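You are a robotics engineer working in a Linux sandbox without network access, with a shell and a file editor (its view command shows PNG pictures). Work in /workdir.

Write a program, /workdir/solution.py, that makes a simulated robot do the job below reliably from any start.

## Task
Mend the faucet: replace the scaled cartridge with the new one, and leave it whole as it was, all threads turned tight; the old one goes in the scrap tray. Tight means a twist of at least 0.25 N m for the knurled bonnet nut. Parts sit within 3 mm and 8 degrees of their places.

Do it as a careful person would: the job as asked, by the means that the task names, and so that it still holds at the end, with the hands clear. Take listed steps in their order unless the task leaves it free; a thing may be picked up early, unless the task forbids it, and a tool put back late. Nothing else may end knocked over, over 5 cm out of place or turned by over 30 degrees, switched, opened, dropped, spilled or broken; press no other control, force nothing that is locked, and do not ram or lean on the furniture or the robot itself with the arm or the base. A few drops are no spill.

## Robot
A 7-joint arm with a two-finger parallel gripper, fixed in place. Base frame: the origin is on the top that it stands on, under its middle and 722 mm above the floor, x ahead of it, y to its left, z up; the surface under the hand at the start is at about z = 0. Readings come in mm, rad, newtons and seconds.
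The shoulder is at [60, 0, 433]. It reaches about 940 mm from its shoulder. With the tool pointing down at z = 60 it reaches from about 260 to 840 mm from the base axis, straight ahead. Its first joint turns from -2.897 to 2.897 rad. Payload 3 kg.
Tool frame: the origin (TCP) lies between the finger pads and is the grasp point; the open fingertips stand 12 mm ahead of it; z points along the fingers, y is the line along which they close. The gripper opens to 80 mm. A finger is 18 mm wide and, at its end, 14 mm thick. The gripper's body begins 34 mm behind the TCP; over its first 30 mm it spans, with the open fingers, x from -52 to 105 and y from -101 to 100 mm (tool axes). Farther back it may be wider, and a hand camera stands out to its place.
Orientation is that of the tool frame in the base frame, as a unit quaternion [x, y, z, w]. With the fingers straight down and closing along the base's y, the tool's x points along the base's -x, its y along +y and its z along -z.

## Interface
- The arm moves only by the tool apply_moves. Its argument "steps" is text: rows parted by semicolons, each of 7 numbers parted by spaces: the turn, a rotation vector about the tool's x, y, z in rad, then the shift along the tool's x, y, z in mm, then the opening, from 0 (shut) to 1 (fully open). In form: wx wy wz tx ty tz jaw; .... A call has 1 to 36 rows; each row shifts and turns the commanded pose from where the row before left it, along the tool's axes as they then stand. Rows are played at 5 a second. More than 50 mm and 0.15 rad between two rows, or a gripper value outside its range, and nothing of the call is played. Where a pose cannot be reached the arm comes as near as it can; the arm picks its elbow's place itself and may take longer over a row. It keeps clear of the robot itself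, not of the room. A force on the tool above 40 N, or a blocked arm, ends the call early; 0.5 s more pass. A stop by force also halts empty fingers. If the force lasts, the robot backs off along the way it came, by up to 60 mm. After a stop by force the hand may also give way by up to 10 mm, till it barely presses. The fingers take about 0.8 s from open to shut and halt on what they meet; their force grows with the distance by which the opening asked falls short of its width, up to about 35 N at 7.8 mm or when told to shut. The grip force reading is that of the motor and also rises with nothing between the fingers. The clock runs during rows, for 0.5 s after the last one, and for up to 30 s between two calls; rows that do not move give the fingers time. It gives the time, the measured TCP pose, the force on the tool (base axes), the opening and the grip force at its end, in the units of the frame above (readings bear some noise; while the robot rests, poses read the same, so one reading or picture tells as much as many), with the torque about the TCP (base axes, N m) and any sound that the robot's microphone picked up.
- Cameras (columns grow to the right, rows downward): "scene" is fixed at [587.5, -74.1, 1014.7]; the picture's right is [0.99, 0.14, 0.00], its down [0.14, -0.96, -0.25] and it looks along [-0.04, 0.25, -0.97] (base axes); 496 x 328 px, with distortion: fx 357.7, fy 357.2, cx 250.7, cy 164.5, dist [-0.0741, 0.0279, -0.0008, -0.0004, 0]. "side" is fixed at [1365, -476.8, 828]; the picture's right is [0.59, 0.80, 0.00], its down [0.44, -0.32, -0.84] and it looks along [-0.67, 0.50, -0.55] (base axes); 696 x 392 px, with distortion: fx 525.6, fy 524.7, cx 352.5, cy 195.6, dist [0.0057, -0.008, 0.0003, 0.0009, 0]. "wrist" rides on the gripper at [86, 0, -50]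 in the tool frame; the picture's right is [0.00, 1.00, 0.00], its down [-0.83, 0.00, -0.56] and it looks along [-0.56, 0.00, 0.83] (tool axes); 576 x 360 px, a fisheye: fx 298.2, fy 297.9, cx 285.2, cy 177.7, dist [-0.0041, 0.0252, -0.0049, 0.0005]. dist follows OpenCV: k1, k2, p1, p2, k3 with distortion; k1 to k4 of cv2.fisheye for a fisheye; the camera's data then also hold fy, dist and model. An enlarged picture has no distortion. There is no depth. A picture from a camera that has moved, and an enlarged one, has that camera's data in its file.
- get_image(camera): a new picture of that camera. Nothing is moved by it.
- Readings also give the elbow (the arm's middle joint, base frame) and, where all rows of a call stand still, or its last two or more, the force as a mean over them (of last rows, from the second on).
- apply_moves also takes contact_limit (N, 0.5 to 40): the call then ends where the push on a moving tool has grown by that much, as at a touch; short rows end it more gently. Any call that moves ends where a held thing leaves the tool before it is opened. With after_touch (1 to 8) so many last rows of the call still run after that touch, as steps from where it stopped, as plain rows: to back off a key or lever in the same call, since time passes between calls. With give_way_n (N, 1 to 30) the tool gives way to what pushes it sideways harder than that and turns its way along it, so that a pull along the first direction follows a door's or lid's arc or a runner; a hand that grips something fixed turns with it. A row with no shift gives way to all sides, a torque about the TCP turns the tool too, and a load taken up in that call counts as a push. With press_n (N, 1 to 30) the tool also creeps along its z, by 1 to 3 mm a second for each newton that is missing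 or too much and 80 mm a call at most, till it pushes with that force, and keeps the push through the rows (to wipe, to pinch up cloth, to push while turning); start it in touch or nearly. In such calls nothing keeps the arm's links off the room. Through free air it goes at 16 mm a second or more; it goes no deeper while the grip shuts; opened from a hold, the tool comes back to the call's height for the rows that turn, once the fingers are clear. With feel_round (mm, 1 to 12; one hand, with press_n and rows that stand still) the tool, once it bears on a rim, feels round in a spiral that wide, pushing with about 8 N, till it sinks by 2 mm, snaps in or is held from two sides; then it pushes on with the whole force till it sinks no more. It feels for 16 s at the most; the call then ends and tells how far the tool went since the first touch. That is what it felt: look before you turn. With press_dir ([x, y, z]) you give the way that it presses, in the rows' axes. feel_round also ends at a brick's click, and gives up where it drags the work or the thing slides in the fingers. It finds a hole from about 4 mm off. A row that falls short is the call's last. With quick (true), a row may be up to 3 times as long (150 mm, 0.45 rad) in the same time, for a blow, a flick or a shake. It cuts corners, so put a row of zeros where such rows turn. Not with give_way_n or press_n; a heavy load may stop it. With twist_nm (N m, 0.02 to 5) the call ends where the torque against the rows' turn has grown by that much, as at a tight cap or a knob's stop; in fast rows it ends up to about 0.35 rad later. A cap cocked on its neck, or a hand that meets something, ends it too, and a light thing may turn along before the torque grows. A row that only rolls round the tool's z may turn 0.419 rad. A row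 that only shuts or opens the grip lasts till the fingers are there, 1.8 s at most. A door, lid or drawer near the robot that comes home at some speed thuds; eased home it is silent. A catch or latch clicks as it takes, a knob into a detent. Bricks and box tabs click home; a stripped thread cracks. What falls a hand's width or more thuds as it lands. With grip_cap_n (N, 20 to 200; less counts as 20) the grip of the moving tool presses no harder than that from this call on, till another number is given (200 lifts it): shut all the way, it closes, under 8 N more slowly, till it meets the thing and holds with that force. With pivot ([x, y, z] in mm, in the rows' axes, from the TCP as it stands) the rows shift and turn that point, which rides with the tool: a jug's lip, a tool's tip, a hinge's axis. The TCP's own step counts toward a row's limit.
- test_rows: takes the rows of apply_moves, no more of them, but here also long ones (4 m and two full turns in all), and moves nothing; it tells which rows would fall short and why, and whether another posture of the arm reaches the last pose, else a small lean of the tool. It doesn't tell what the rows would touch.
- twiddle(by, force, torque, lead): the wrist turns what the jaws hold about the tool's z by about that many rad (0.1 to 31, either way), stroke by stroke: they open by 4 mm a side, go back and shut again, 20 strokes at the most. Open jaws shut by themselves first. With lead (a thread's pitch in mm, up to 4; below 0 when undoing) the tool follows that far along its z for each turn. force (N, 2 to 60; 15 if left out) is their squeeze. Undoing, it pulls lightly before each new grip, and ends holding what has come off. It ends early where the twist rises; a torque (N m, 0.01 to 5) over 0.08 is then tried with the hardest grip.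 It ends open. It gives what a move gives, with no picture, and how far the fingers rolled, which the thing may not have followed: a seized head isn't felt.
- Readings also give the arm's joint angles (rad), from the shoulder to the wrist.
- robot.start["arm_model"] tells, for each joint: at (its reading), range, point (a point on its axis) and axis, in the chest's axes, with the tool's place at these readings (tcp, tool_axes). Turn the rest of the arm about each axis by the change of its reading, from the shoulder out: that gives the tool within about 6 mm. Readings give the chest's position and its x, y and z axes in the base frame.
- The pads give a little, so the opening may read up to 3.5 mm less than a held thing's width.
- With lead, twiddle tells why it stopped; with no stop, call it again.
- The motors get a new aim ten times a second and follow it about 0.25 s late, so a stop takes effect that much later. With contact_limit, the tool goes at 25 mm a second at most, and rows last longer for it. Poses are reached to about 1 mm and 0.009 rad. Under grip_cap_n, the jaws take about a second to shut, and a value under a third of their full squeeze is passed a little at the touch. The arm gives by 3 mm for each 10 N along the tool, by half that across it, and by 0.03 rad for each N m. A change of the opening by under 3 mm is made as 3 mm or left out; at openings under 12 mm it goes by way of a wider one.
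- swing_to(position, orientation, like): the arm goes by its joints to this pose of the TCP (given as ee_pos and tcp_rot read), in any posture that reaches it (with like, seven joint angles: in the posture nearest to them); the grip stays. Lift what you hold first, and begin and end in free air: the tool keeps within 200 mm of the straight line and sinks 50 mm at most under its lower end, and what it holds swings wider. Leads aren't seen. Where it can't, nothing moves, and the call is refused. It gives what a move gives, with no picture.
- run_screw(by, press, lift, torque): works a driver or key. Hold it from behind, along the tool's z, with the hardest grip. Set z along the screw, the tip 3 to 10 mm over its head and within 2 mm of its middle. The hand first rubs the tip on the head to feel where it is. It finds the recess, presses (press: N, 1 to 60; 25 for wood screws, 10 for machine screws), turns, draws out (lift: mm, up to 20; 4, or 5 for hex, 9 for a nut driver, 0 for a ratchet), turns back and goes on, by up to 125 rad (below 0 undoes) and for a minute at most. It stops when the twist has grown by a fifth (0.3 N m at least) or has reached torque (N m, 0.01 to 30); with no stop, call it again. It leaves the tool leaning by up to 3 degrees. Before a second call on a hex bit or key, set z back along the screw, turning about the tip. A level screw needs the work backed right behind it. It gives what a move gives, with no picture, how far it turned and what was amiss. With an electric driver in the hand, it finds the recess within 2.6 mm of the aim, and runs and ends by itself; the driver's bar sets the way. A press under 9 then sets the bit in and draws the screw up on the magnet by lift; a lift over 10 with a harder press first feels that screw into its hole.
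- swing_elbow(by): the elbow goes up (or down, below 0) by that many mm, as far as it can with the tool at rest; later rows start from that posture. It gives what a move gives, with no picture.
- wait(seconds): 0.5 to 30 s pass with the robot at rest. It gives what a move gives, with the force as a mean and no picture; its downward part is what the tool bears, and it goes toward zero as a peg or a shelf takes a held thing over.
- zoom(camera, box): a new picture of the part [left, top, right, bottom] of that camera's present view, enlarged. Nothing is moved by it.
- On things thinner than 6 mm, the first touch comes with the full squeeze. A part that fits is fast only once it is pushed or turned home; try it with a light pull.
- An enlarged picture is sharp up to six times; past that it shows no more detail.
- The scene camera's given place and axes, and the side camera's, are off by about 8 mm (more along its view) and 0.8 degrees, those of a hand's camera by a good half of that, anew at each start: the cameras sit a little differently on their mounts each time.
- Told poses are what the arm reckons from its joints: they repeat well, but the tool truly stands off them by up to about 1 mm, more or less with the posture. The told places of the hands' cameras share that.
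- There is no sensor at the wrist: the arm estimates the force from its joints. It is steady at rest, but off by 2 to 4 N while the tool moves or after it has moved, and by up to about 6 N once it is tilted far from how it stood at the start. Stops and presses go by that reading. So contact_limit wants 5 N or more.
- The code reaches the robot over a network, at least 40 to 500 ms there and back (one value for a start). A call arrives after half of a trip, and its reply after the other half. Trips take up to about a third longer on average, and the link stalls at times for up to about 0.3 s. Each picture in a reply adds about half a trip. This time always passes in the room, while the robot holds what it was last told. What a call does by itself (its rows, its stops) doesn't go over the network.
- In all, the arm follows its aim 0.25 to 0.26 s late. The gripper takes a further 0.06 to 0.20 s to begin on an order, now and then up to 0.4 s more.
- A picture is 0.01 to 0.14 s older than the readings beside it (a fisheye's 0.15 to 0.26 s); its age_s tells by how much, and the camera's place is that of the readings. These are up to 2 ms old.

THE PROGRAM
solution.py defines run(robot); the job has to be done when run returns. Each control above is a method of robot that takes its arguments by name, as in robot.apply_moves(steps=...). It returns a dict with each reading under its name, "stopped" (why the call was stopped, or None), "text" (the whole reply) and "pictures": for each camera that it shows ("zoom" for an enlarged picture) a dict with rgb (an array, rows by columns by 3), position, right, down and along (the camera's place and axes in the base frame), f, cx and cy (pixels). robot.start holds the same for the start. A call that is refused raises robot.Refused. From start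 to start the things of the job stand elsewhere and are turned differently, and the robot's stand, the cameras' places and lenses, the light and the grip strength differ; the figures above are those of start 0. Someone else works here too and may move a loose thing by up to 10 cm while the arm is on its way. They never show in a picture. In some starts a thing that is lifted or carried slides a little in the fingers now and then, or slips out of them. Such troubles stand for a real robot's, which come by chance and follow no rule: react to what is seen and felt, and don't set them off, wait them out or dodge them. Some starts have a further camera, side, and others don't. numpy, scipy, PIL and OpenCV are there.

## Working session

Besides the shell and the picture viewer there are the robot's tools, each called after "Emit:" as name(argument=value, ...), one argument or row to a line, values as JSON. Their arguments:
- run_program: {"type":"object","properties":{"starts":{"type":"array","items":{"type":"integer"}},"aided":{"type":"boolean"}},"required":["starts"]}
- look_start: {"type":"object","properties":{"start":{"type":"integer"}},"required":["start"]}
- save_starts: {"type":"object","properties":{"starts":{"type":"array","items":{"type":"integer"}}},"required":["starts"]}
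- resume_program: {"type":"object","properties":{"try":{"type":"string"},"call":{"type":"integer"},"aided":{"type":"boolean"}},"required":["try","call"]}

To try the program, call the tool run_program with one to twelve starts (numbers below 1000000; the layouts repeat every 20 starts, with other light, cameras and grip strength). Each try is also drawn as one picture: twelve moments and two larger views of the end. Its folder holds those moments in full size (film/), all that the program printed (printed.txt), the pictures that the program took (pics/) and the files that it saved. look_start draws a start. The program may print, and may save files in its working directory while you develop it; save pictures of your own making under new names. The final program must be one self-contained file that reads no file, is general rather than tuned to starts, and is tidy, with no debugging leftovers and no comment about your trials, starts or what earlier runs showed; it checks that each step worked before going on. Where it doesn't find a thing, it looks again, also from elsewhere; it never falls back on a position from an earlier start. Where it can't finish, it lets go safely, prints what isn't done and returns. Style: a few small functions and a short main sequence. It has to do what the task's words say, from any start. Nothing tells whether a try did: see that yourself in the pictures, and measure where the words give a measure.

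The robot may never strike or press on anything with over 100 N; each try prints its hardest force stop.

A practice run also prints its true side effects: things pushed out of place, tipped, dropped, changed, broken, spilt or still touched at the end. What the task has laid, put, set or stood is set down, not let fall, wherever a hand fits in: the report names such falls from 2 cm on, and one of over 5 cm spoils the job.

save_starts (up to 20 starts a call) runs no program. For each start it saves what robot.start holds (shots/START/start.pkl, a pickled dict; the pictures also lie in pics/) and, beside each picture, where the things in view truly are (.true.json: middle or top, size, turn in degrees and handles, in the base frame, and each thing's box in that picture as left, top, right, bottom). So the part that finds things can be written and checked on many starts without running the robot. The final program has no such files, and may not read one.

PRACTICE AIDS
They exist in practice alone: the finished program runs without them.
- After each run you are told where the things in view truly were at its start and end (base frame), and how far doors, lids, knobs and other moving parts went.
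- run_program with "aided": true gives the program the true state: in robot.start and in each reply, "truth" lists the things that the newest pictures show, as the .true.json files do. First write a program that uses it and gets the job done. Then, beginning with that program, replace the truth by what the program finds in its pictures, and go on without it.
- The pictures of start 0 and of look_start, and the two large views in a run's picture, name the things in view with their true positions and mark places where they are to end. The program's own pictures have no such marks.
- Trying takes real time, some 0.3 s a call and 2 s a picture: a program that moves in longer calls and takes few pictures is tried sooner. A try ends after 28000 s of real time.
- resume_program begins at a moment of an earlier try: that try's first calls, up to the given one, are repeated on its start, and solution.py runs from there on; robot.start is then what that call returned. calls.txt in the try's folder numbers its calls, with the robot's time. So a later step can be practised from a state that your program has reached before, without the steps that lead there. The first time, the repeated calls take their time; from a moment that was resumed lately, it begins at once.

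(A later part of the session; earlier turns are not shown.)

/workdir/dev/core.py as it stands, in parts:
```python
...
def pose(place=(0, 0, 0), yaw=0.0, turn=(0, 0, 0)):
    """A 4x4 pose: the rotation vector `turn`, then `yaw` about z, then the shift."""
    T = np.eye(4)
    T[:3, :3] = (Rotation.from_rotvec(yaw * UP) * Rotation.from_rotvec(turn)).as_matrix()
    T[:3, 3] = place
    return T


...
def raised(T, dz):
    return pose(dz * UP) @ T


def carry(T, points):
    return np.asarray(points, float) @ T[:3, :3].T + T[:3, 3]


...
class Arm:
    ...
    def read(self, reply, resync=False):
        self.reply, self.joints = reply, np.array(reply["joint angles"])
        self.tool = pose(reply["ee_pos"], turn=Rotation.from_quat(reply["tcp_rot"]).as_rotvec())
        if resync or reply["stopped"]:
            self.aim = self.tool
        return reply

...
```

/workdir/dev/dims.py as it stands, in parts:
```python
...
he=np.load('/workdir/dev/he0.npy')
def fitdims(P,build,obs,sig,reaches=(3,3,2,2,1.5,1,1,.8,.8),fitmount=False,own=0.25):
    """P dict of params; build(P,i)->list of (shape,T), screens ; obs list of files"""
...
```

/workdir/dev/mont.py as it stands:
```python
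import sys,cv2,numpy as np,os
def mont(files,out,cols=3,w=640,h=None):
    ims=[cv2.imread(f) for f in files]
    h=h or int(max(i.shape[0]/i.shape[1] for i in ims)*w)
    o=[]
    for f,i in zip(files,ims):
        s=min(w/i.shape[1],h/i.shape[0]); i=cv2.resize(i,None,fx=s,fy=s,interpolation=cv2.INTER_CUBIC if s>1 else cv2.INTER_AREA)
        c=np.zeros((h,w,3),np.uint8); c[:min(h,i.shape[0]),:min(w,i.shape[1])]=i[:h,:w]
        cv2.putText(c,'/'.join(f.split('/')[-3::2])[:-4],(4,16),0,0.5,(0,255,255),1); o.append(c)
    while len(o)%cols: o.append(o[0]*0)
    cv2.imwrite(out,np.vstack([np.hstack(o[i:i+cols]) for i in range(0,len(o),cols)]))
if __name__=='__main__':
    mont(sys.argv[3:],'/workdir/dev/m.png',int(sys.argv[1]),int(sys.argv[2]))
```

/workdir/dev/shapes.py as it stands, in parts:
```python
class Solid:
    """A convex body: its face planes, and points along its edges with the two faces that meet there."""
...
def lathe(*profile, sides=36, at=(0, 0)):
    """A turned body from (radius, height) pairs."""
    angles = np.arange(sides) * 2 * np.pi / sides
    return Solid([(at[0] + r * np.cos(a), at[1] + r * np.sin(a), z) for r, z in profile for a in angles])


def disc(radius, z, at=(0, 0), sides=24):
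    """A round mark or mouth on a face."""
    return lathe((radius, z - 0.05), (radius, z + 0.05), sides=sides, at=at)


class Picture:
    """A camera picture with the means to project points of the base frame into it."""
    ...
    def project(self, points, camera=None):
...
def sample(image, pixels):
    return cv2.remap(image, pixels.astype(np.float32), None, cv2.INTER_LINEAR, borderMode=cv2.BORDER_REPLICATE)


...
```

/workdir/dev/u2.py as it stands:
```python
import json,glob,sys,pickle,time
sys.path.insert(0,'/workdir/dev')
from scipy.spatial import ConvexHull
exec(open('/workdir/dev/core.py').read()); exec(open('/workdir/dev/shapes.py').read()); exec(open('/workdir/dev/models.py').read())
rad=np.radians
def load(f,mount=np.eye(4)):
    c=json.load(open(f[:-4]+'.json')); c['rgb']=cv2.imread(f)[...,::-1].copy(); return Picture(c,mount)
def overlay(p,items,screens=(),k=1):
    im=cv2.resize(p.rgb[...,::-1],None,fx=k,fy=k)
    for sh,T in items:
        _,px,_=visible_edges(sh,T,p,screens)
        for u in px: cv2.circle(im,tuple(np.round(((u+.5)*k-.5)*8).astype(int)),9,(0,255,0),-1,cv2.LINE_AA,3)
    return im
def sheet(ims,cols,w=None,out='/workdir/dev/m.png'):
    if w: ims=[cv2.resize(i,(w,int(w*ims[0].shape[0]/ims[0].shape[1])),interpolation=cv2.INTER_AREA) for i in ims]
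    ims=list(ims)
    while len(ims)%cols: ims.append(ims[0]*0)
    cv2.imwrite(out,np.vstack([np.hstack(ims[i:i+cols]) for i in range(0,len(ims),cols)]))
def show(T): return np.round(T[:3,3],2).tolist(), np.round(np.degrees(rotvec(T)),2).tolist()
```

View /workdir/dev/m.png

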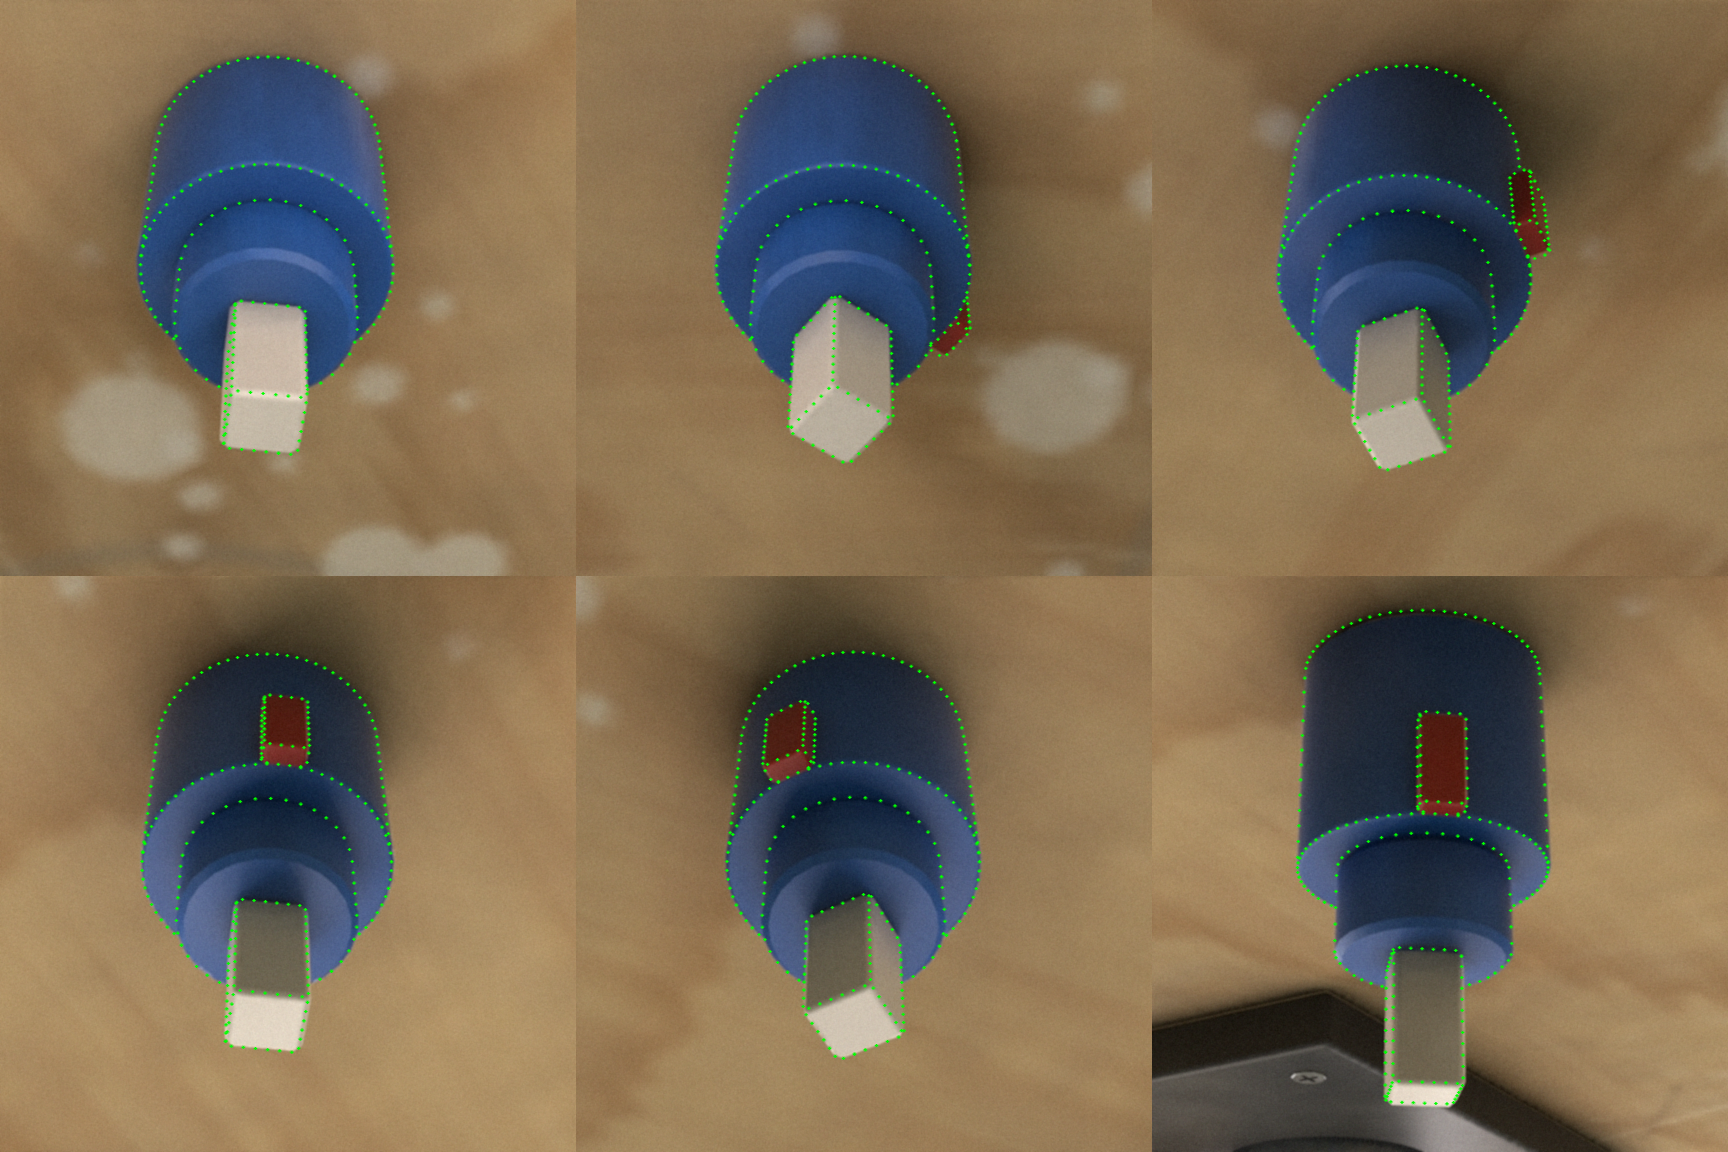

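```bash
cd /workdir; cat > dev/models.py <<'EOF'
CARTRIDGE = [lathe((17.25, 0.6), (17.25, 32.2)), lathe((11.9, 32.2), (11.9, 44.4), (10.7, 45.6)),
             box((-4.5, 4.5), (-4.5, 4.5), (45.6, 63.6), 1.5), box((-3, 3), (-20, -17), (19, 32), 1.5)]
NUT = [lathe((27, 0), (27, 19), sides=12), disc(12.3, 19), disc(20.5, 0)]
LEVER = [lathe((21.8, 0), (21.8, 25.5), (21.1, 27), (19.3, 27.7)),
         Solid([(x, y, z - dz) for x in (-8.6, 8.6) for y, z in ((-19, 26), (-85.5, 35)) for dz in (0, 8)]),
         disc(2.75, 27.8, (-5, -6), 12), disc(2.75, 27.8, (5, -6), 12)]
PLATE = [box((-84, 84), (-114, 54), (0, 13), 5)] + [disc(4, 14.5, (x, y), 12) for x in (-70, 70) for y in (40, -100)]
BODY = [lathe((29.8, 13), (29.8, 18)), lathe((25.4, 18), (25.4, 82)), box((-14.2, 14.2), (-102.6, -22), (45, 60.3))]
COLLAR = [lathe((20.5, 82), (20.5, 94)), disc(18.2, 94)]
EOF
cat > dev/t.py <<'EOF'
exec(open('/workdir/dev/dims.py').read())
fs=['runs/007_start0/pics/%s_zoom.png'%k for k in ('093','115','119')]+['runs/009_start0/pics/145_zoom.png']+['runs/005_start0/pics/%s_zoom.png'%k for k in ('036','040')]
P=dict(x=530.5,y=163.7,z=0,br=25.4,bz=82,cr=20.5,cz=94,ci=18.2,nz=102,nh=12.3,n0=83,seat=66,w=4)
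def build(P):
    g=type('G',(),P)
    body=[BODY[0],lathe((g.br,18),(g.br,g.bz)),BODY[2]]
    col=[lathe((g.cr,g.bz),(g.cr,g.cz)),disc(g.ci,g.cz,sides=36)]
    nut=[lathe((27,g.n0),(27,g.nz),sides=12),disc(g.nh,g.nz)]
    F=pose((g.x,g.y,g.z),0)
    def f(i):
        it=[(PLATE,F),(body,F)]
        it+=[(col,F)] if i<4 else [(nut,F)]
        if i not in(1,2): it+=[(CARTRIDGE,raised(F,g.seat))]
        return it,[]
    return f
sig={k:2 for k in P}; sig.update(z=.3,x=.5,y=.5)
P,ims=fitdims(P,build,fs,sig,own=.4)
sheet(ims[:6],3)
EOF
time python3 dev/t.py
```

```text
q 0.81 x=530.11(0.13) y=163.76(0.16) z=-0.19(0.19) br=25.90(0.05) bz=81.88(0.16) cr=20.68(0.05) cz=93.82(0.12) ci=17.91(0.06) nz=102.07(0.21) nh=12.64(0.11) n0=83.25(0.31) seat=65.39(0.18) w=4.00(2.00)
off [[0.12, -0.08, -0.06], [-0.13, -0.04, -0.02], [0.01, -0.14, -0.05], [0.69, 0.44, 0.32], [-0.23, -0.14, 0.07], [-0.15, -0.1, 0.1]]
real	0m9.318s
user	0m10.389s
sys	0m0.055s
```

View /workdir/dev/m.png

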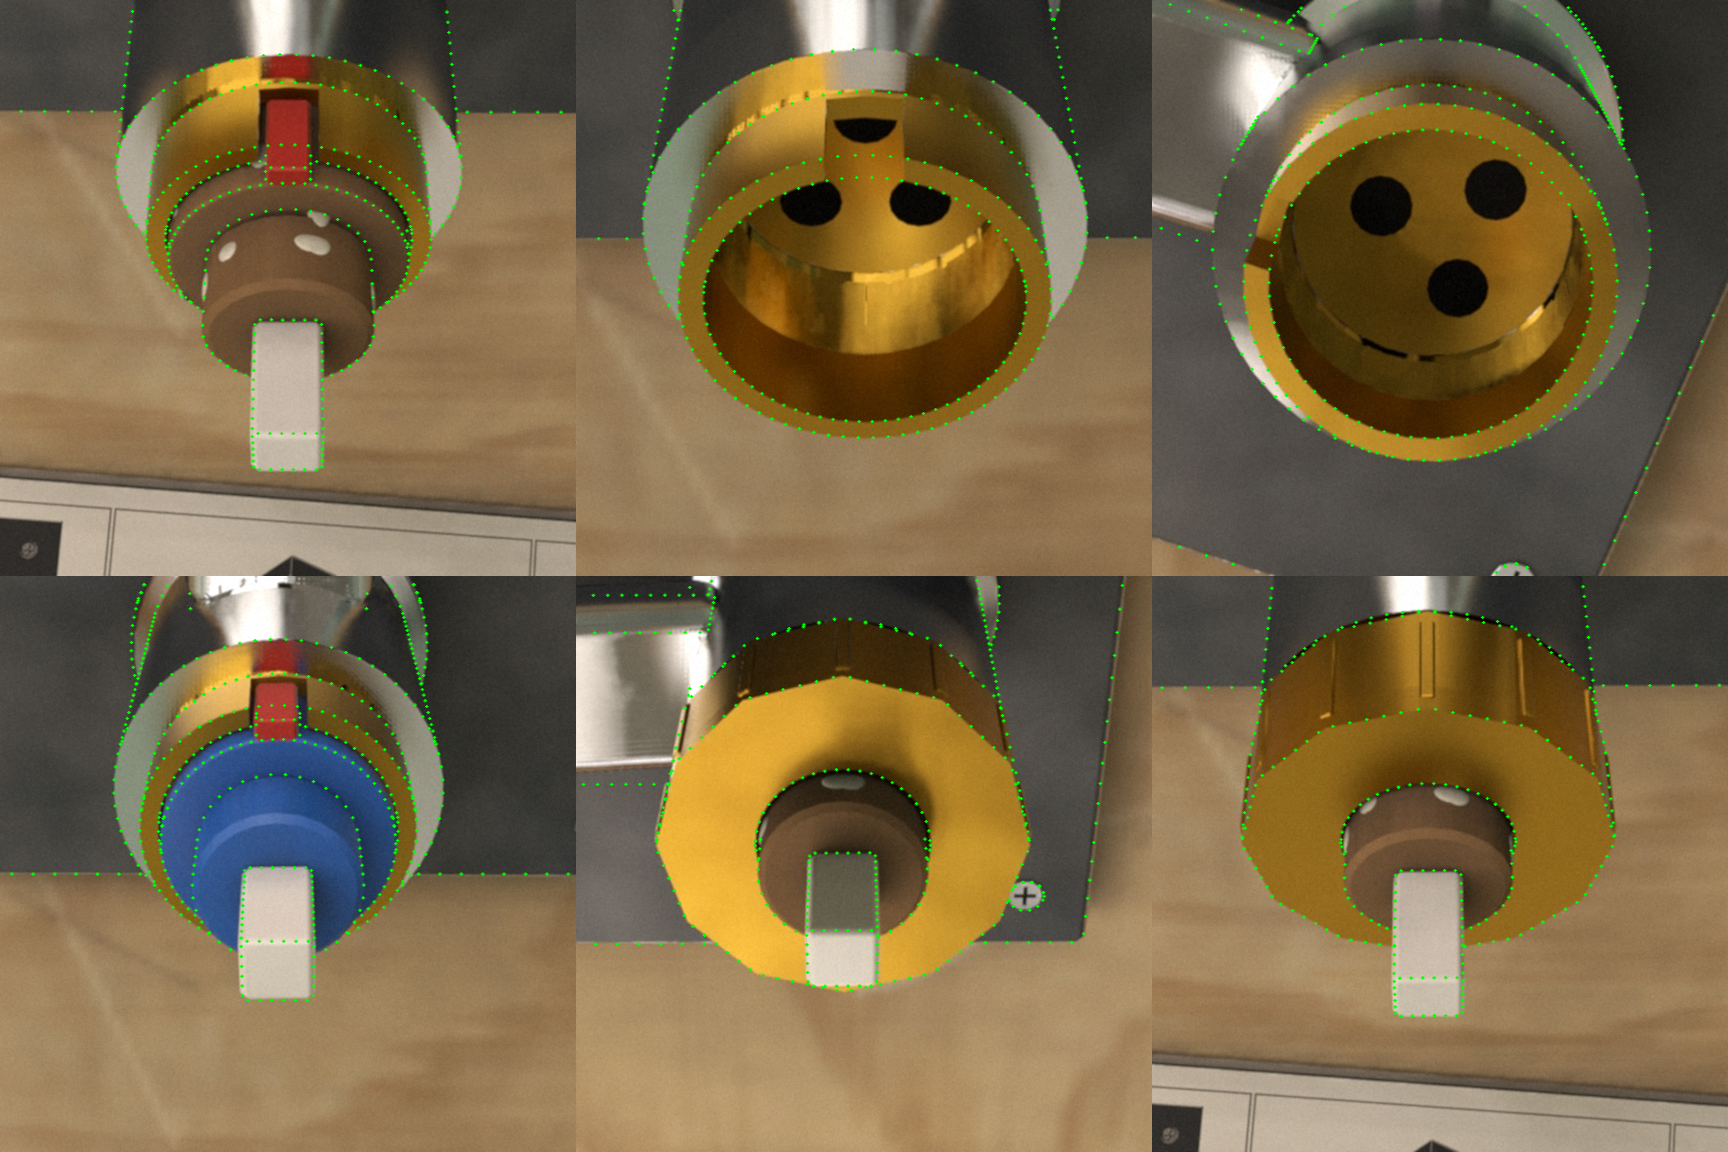

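```bash
cd /workdir; sed -i 's/disc(12.3, 19)/disc(12.6, 19)/; s/lathe((25.4, 18), (25.4, 82))/lathe((25.9, 18), (25.9, 82))/; s/lathe((20.5, 82), (20.5, 94)), disc(18.2, 94)/lathe((20.7, 82), (20.7, 94)), disc(17.9, 94, sides=36)/' dev/models.py
cat > dev/t.py <<'EOF'
exec(open('/workdir/dev/u2.py').read())
for s in range(20):
    st=pickle.load(open(f'shots/{s}/start.pkl','rb')); T={}
    for f in glob.glob(f'shots/{s}/pics/*.true.json'):
        for t in json.load(open(f))['things']: T[t['name']]=t
    n=T.get('knurled bonnet nut') or {}; l=T.get('faucet leaflet') or {}
    print(s,st['ee_pos'],st['tcp_rot'],st['chest position'],list(st['pictures']),n.get('centre'),n.get('yaw'),l.get('centre'),l.get('yaw'),l.get('size'),np.round(st['pictures']['scene']['position']),st['pictures']['scene']['rgb'].shape)
EOF
python3 dev/t.py; rm -f dev/m.png; python3 dev/mont.py 4 496 $(for s in $(seq 0 19); do echo shots/$s/pics/000_scene.png; done)
```

```text
0 [303.5, 356.4, 326.8] [0.0, 1.0, 0.0, 0.0] [0.1, 0.0, 433.0] ['scene', 'wrist', 'side'] [530.0, 165.0, 93.0] 0.0 [533.0, 495.0, 133.0] -9.0 [420.0, 193.0, 265.0] [ 588.  -74. 1015.] (328, 496, 3)
1 [-47.7, 483.2, 426.2] [0.0, 1.0, 0.0, 0.001] [-0.3, -0.0, 433.2] ['scene', 'wrist', 'side'] [235.0, 530.0, 93.0] 90.0 [-3.0, 470.0, 133.0] 110.0 [420.0, 193.0, 265.0] [  34.  496. 1060.] (328, 496, 3)
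2 [-66.5, 445.5, 340.1] [0.0, 1.0, 0.0, 0.0] [0.1, -0.1, 433.1] ['scene', 'wrist', 'side'] [258.0, 491.0, 93.0] 45.0 [75.0, 724.0, 133.0] 33.0 [420.0, 193.0, 265.0] [ 352.   67. 1317.] (328, 496, 3)
3 [484.5, -25.5, 329.7] [0.0, 1.0, 0.0, 0.0] [0.0, 0.1, 432.9] ['scene', 'wrist', 'side'] [590.0, 216.0, 93.0] -135.0 [723.0, 75.0, 133.0] -133.0 [420.0, 193.0, 265.0] [294. 439. 994.] (328, 496, 3)
4 [415.1, 133.0, 371.8] [0.0, 1.0, 0.0, 0.0] [-0.0, -0.0, 433.0] ['scene', 'wrist', 'side'] [329.0, 421.0, 93.0] 45.0 None None None [ 386.  473. 1024.] (328, 496, 3)
5 [429.6, 152.3, 408.1] [0.001, 1.0, 0.002, 0.0] [0.0, -0.1, 433.0] ['scene', 'wrist', 'side'] [463.0, -201.0, 93.0] 135.0 None None None [ 476.   24. 1066.] (328, 496, 3)
6 [105.2, 495.2, 370.1] [0.0, 1.0, 0.001, 0.0] [0.1, -0.1, 433.0] ['scene', 'wrist', 'side'] [329.0, 421.0, 93.0] 45.0 [81.0, 572.0, 133.0] 59.0 [420.0, 193.0, 265.0] [ 623.  222. 1042.] (328, 496, 3)
7 [219.9, 378.0, 416.1] [0.0, 1.0, -0.001, 0.0] [-0.1, 0.1, 432.9] ['scene', 'wrist', 'side'] [329.0, 421.0, 93.0] 45.0 [88.0, 558.0, 133.0] 51.0 [420.0, 193.0, 265.0] [ 532.  183. 1051.] (328, 496, 3)
8 [460.3, 188.8, 369.1] [0.0, 1.0, 0.0, 0.0] [0.2, 0.2, 433.1] ['scene', 'wrist', 'side'] [570.0, 135.0, 93.0] -180.0 [521.0, -71.0, 133.0] -176.0 [420.0, 193.0, 265.0] [461. 529. 958.] (328, 496, 3)
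9 [216.2, 337.6, 372.6] [0.0, 1.0, 0.0, 0.0] [0.0, -0.2, 432.9] ['scene', 'wrist', 'side'] [329.0, 492.0, 93.0] 45.0 [102.0, 542.0, 133.0] 60.0 [420.0, 193.0, 265.0] [ 298.  575. 1019.] (328, 496, 3)
10 [545.1, -33.9, 401.1] [0.0, 1.0, 0.0, 0.0] [-0.0, 0.0, 432.9] ['scene', 'wrist', 'side'] [570.0, 235.0, 93.0] -180.0 [433.0, -75.0, 133.0] -162.0 [420.0, 193.0, 265.0] [ 392.  324. 1036.] (328, 496, 3)
11 [407.6, 183.9, 399.1] [-0.001, 1.0, 0.0, 0.0] [0.0, -0.1, 433.1] ['scene', 'wrist', 'side'] [265.0, 570.0, 93.0] -90.0 None None None [  93.  281. 1086.] (328, 496, 3)
12 [460.9, -151.2, 324.3] [0.0, 1.0, 0.0, 0.0] [0.1, 0.1, 433.1] ['scene', 'wrist', 'side'] [534.0, -272.0, 93.0] 135.0 [227.0, -421.0, 133.0] 138.0 [420.0, 193.0, 265.0] [ 440. -440.  959.] (328, 496, 3)
13 [369.0, 307.0, 371.9] [0.0, 1.0, 0.0, 0.0] [0.1, -0.0, 432.9] ['scene', 'wrist', 'side'] [520.0, 235.0, 93.0] -180.0 [419.0, 1.0, 133.0] 161.0 [420.0, 193.0, 265.0] [ 429.  397. 1396.] (328, 496, 3)
14 [230.9, 339.4, 342.6] [0.002, 1.0, 0.0, 0.0] [0.0, -0.1, 433.1] ['scene', 'wrist', 'side'] [530.0, 265.0, 93.0] 0.0 [518.0, 525.0, 133.0] -8.0 [420.0, 193.0, 265.0] [ 591.   82. 1040.] (328, 496, 3)
15 [124.8, 503.0, 406.8] [0.001, 1.0, -0.001, -0.002] [0.1, -0.0, 433.0] ['scene', 'wrist', 'side'] [329.0, 350.0, 93.0] 45.0 [181.0, 650.0, 133.0] 45.0 [420.0, 193.0, 265.0] [ 310.  409. 1006.] (328, 496, 3)
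16 [-152.8, 460.4, 431.0] [0.0, 1.0, 0.0, 0.0] [0.1, -0.1, 433.0] ['scene', 'wrist', 'side'] [308.0, 498.0, 93.0] -135.0 None None None [   9.  526. 1014.] (328, 496, 3)
17 [-61.8, 446.6, 332.1] [0.0, 1.0, 0.0, 0.0] [0.1, -0.1, 432.9] ['scene', 'wrist', 'side'] [265.0, 570.0, 93.0] -90.0 None None None [   9.  762. 1023.] (328, 496, 3)
18 [442.3, -117.2, 386.0] [0.0, 1.0, 0.0, -0.001] [-0.1, -0.1, 433.0] ['scene', 'wrist', 'side'] [570.0, 235.0, 93.0] -180.0 [599.0, -26.0, 133.0] 169.0 [420.0, 193.0, 265.0] [ 452.  166. 1020.] (328, 496, 3)
19 [310.3, 431.7, 373.5] [0.0, 1.0, 0.0, 0.0] [0.1, 0.1, 433.1] ['scene', 'wrist', 'side'] [258.0, 421.0, 93.0] 45.0 [127.0, 638.0, 133.0] 52.0 [420.0, 193.0, 265.0] [551. 572. 963.] (328, 496, 3)
```

View /workdir/dev/m.png

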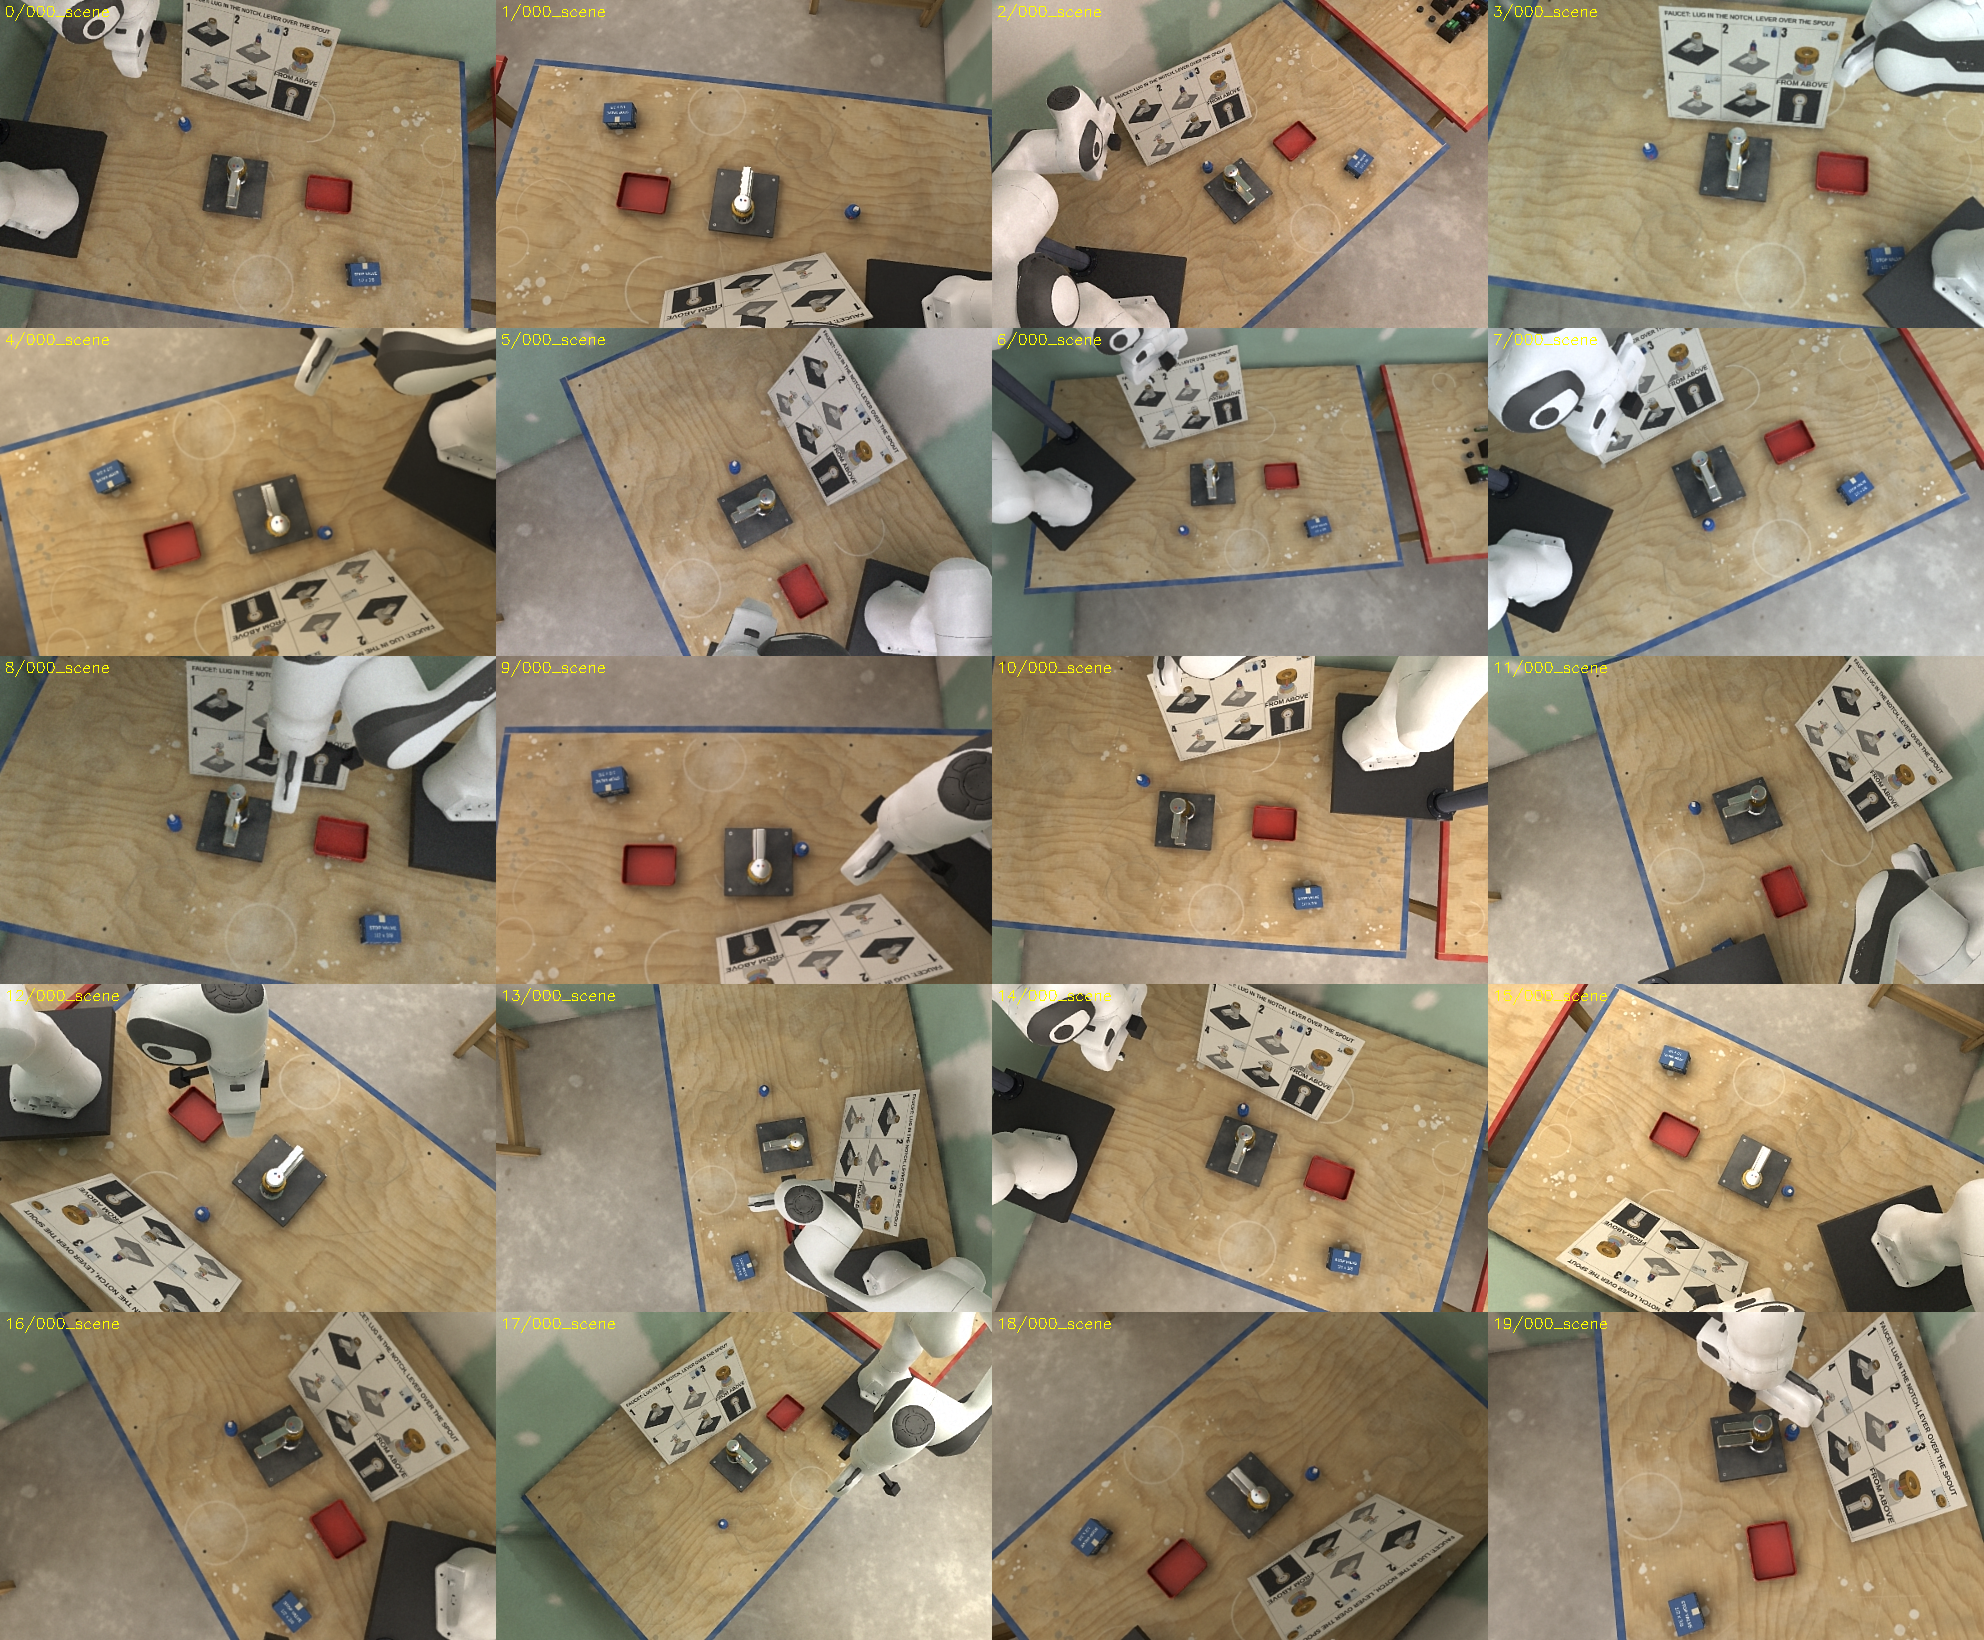

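```bash
cd /workdir; cat > dev/t.py <<'EOF'
exec(open('/workdir/dev/u2.py').read())
def chroma(rgb):
    l=np.log(cv2.GaussianBlur(rgb.astype(np.float32),(0,0),1)+6); return np.dstack([l[...,0]-l[...,1],l[...,1]-l[...,2],l[...,1]])
def wood(c):
    m=(c[...,0]>.05)&(c[...,0]<.4)&(c[...,1]>.15)&(c[...,1]<.7)&(c[...,2]>4); return np.median(c[m],0),m.mean()
for s in range(0,20,1):
    st=pickle.load(open(f'shots/{s}/start.pkl','rb')); T={}
    for f in glob.glob(f'shots/{s}/pics/*.true.json'):
        for t in json.load(open(f))['things']: T[t['name']]=t
    n=T['knurled bonnet nut']; F=pose([*n['centre'][:2],0],rad(n['yaw']))
    p=Picture(st['pictures']['scene']); c=chroma(p.rgb); w,sh=wood(c); ww,sh2=wood(chroma(st['pictures']['wrist']['rgb']))
    def at(P): return np.median(sample(c,p.project(np.array(P))[None])[0],0)-w
    f=lambda v:' '.join('%5.2f'%x for x in v)
    print('%2d'%s,'wood',f(w),'| wrist',f(ww),'%.2f'%sh2,'| plate',f(at(carry(F,[[x,y,13] for x in(-50,50) for y in(-80,-50,0,30)]))),'| tray',f(at(carry(F,[[270+x,-20+y,4] for x in(-20,0,20) for y in(-10,10)]))))
for f in sorted(glob.glob('runs/004_start0/pics/*.png')): print(f[-12:],np.round(wood(chroma(load(f).rgb))[0],2))
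ims=[]
for f in ['runs/005_start0/pics/030_zoom.png','runs/007_start0/pics/089_zoom.png','runs/007_start0/pics/106_zoom.png','runs/004_start0/pics/040_zoom.png','runs/004_start0/pics/012_zoom.png']:
    p=load(f); c=chroma(p.rgb); c-=wood(c)[0]; ims.append((p,c))
out=[p.rgb[...,::-1] for p,c in ims]
for k,g in enumerate((400,150,100)): out+=[cv2.applyColorMap(np.clip(128+g*c[...,k],0,255).astype(np.uint8),cv2.COLORMAP_JET) for p,c in ims]
sheet(out,5,330)
EOF
python3 dev/t.py
```

```text
 0 wood  0.16  0.31  4.90 | wrist  0.18  0.33  4.82 0.52 | plate -0.13 -0.26 -0.75 | tray  0.79 -0.18 -0.84
 1 wood  0.17  0.32  4.92 | wrist  0.17  0.33  4.84 0.47 | plate -0.14 -0.26 -0.54 | tray  0.69 -0.20 -0.70
 2 wood  0.20  0.31  5.00 | wrist  0.18  0.34  4.80 0.50 | plate -0.16 -0.25 -0.45 | tray  0.71 -0.20 -0.74
 3 wood  0.07  0.26  5.07 | wrist  0.15  0.31  4.89 0.50 | plate -0.15 -0.26 -0.71 | tray  0.84 -0.17 -0.93
 4 wood  0.18  0.38  5.02 | wrist  0.17  0.32  5.00 0.73 | plate -0.12 -0.23 -0.73 | tray  0.72 -0.17 -0.75
 5 wood  0.15  0.23  4.94 | wrist  0.12  0.24  5.09 0.36 | plate -0.09 -0.16 -0.32 | tray  0.79 -0.19 -0.86
 6 wood  0.12  0.25  4.98 | wrist  0.25  0.34  4.79 0.53 | plate -0.13 -0.24 -0.60 | tray  0.83 -0.18 -0.97
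 7 wood  0.09  0.23  5.07 | wrist  0.13  0.29  4.98 0.55 | plate -0.15 -0.25 -0.82 | tray  0.90 -0.16 -0.99
 8 wood  0.12  0.28  4.90 | wrist  0.16  0.31  4.94 0.44 | plate -0.16 -0.25 -0.82 | tray  0.91 -0.15 -0.98
 9 wood  0.19  0.31  4.93 | wrist  0.15  0.32  4.97 0.55 | plate -0.14 -0.26 -0.72 | tray  0.73 -0.20 -0.75
10 wood  0.18  0.33  4.99 | wrist  0.19  0.35  4.83 0.43 | plate -0.14 -0.25 -0.64 | tray  0.89 -0.15 -1.13
11 wood  0.15  0.31  4.93 | wrist  0.14  0.30  4.98 0.48 | plate -0.16 -0.22 -0.40 | tray  0.90 -0.16 -0.96
12 wood  0.14  0.31  5.02 | wrist  0.13  0.32  5.02 0.58 | plate -0.14 -0.26 -0.46 | tray  0.64 -0.22 -0.71
13 wood  0.14  0.31  4.92 | wrist  0.12  0.28  5.00 0.45 | plate -0.14 -0.25 -0.64 | tray -0.01 -0.25 -0.46
14 wood  0.16  0.33  5.02 | wrist  0.18  0.35  4.86 0.59 | plate -0.15 -0.26 -0.82 | tray  0.84 -0.18 -0.88
15 wood  0.17  0.33  5.15 | wrist  0.17  0.32  5.00 0.48 | plate -0.13 -0.24 -0.58 | tray  0.66 -0.19 -0.62
16 wood  0.17  0.34  4.80 | wrist  0.11  0.29  4.80 0.37 | plate -0.14 -0.25 -0.69 | tray  0.84 -0.15 -0.87
17 wood  0.13  0.34  4.99 | wrist  0.16  0.37  4.98 0.59 | plate -0.14 -0.26 -0.61 | tray  0.73 -0.21 -0.76
18 wood  0.17  0.35  4.71 | wrist  0.18  0.37  4.76 0.57 | plate -0.14 -0.26 -0.63 | tray  0.73 -0.19 -0.70
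19 wood  0.17  0.32  5.00 | wrist  0.16  0.32  4.98 0.60 | plate -0.14 -0.25 -0.55 | tray  0.78 -0.19 -0.77
00_scene.png [0.16 0.31 4.9 ]
000_side.png [0.16 0.31 4.92]
00_wrist.png [0.18 0.33 4.82]
002_zoom.png [0.19 0.33 4.93]
004_zoom.png [0.19 0.33 4.95]
007_zoom.png [0.18 0.33 4.92]
009_zoom.png [0.19 0.33 4.87]
012_zoom.png [0.19 0.34 4.85]
014_zoom.png [0.19 0.34 4.83]
016_zoom.png [0.19 0.33 4.88]
019_zoom.png [0.2  0.34 4.86]
033_zoom.png [0.2  0.33 4.82]
035_zoom.png [0.2  0.34 4.76]
037_zoom.png [0.2  0.35 4.77]
040_zoom.png [0.19 0.34 4.94]
042_zoom.png [0.19 0.34 4.86]
044_zoom.png [0.19 0.33 4.9 ]
047_zoom.png [0.2  0.34 4.77]
```

View /workdir/dev/m.png

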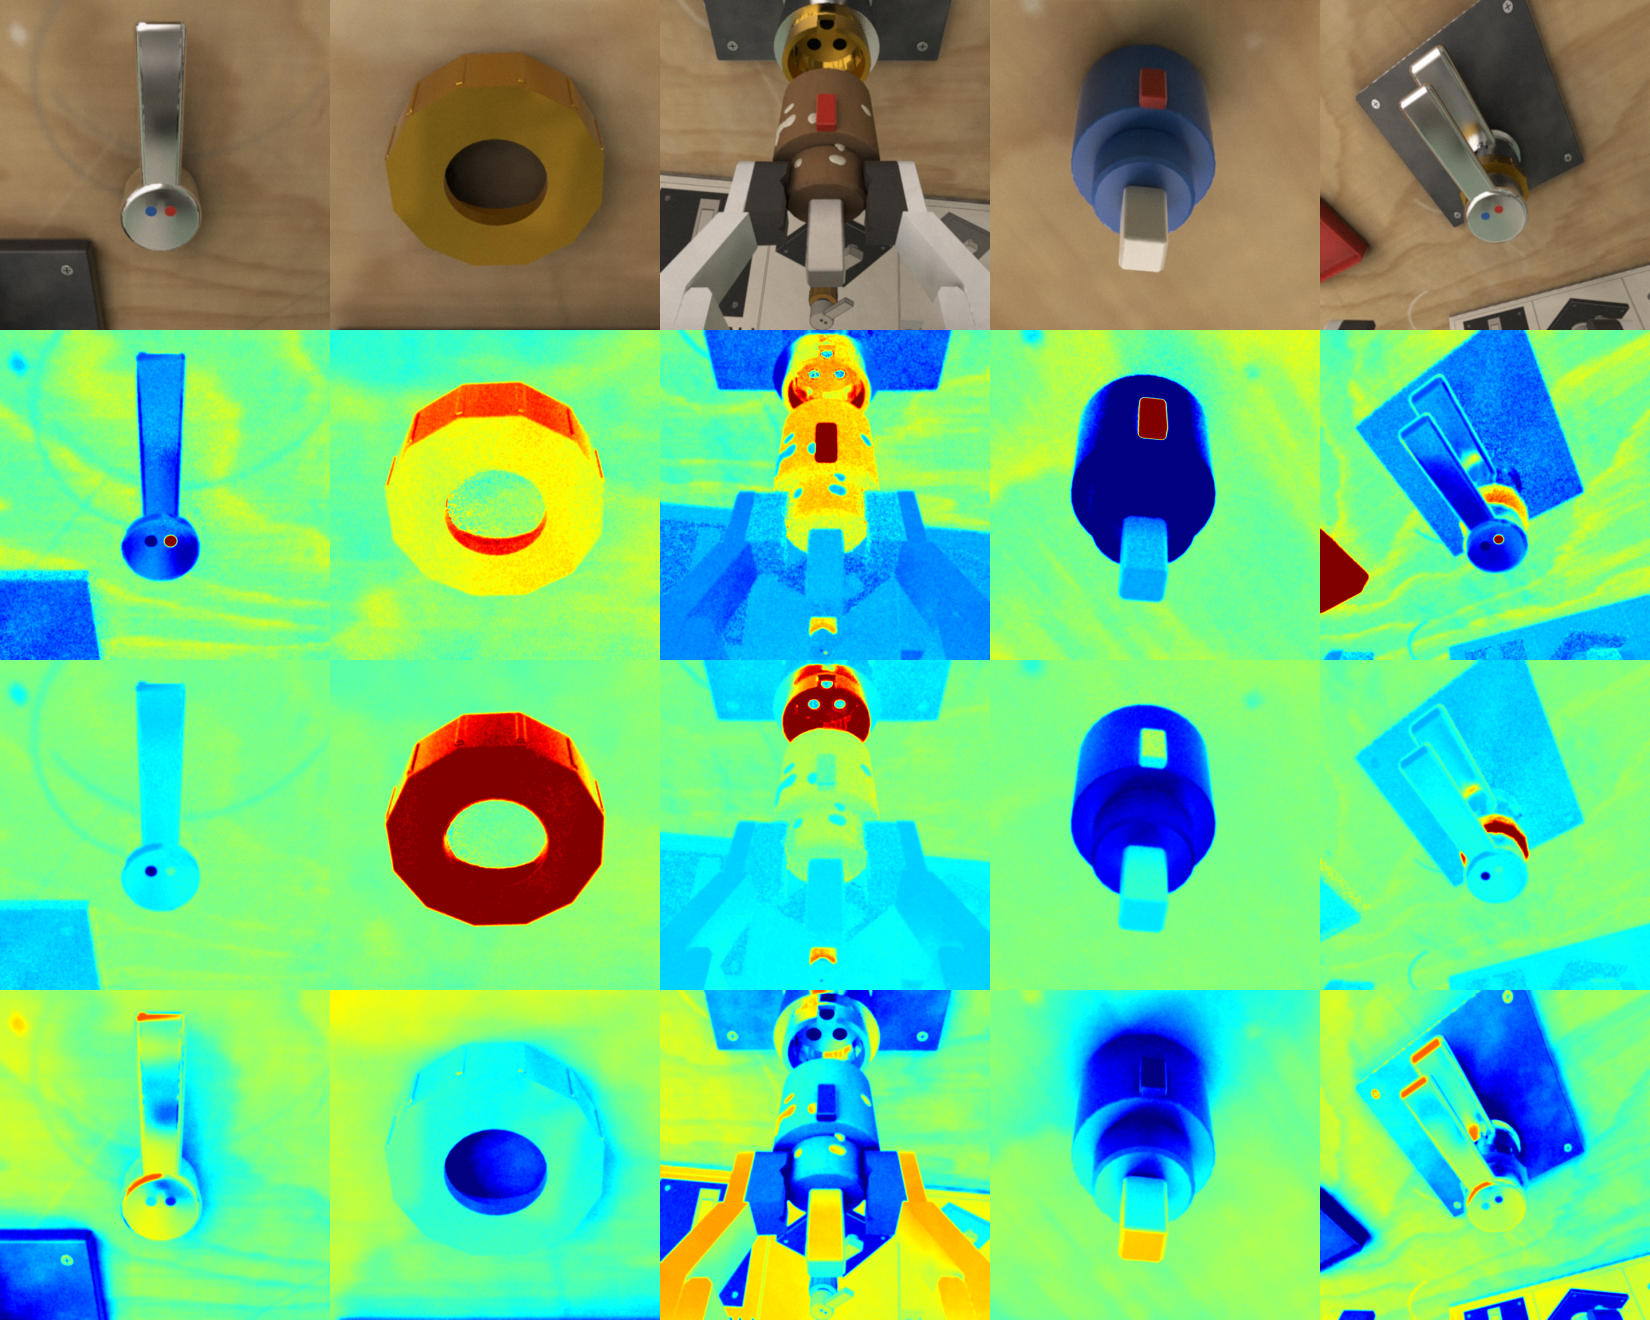

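```bash
cd /workdir; cat > dev/t.py <<'EOF'
exec(open('/workdir/dev/dims.py').read())
m=pose(he[:3],turn=he[3:])
L=[Solid([(x,y+d,z) for x in(-210,210) for y,z in((-96,0),(39,265)) for d in(0,3)],8)]
TR=[box((-65,65),(-50,50),(0,28),4)]
F=pose((530.3,163.7,0)); TL=pose((533,494,0),rad(-9)); B=[box((-40,40),(-30,30),(0,50),4)]
ims=[]
for f in ['runs/013_start0/pics/0%s_wrist.png'%k for k in (17,21,24)]:
    p=load(f,m); ims.append(overlay(p,[(L,TL),(TR,F@pose((270,-20,0))),(B,F@pose((380,-230,0)))],k=1.6))
for s in (3,12,14):
    p=load(f'shots/{s}/pics/000_side.png'); ims.append(cv2.resize(p.rgb[...,::-1],ims[0].shape[1::-1]))
sheet(ims,2)
EOF
python3 dev/t.py
```

```text
(no output)
```

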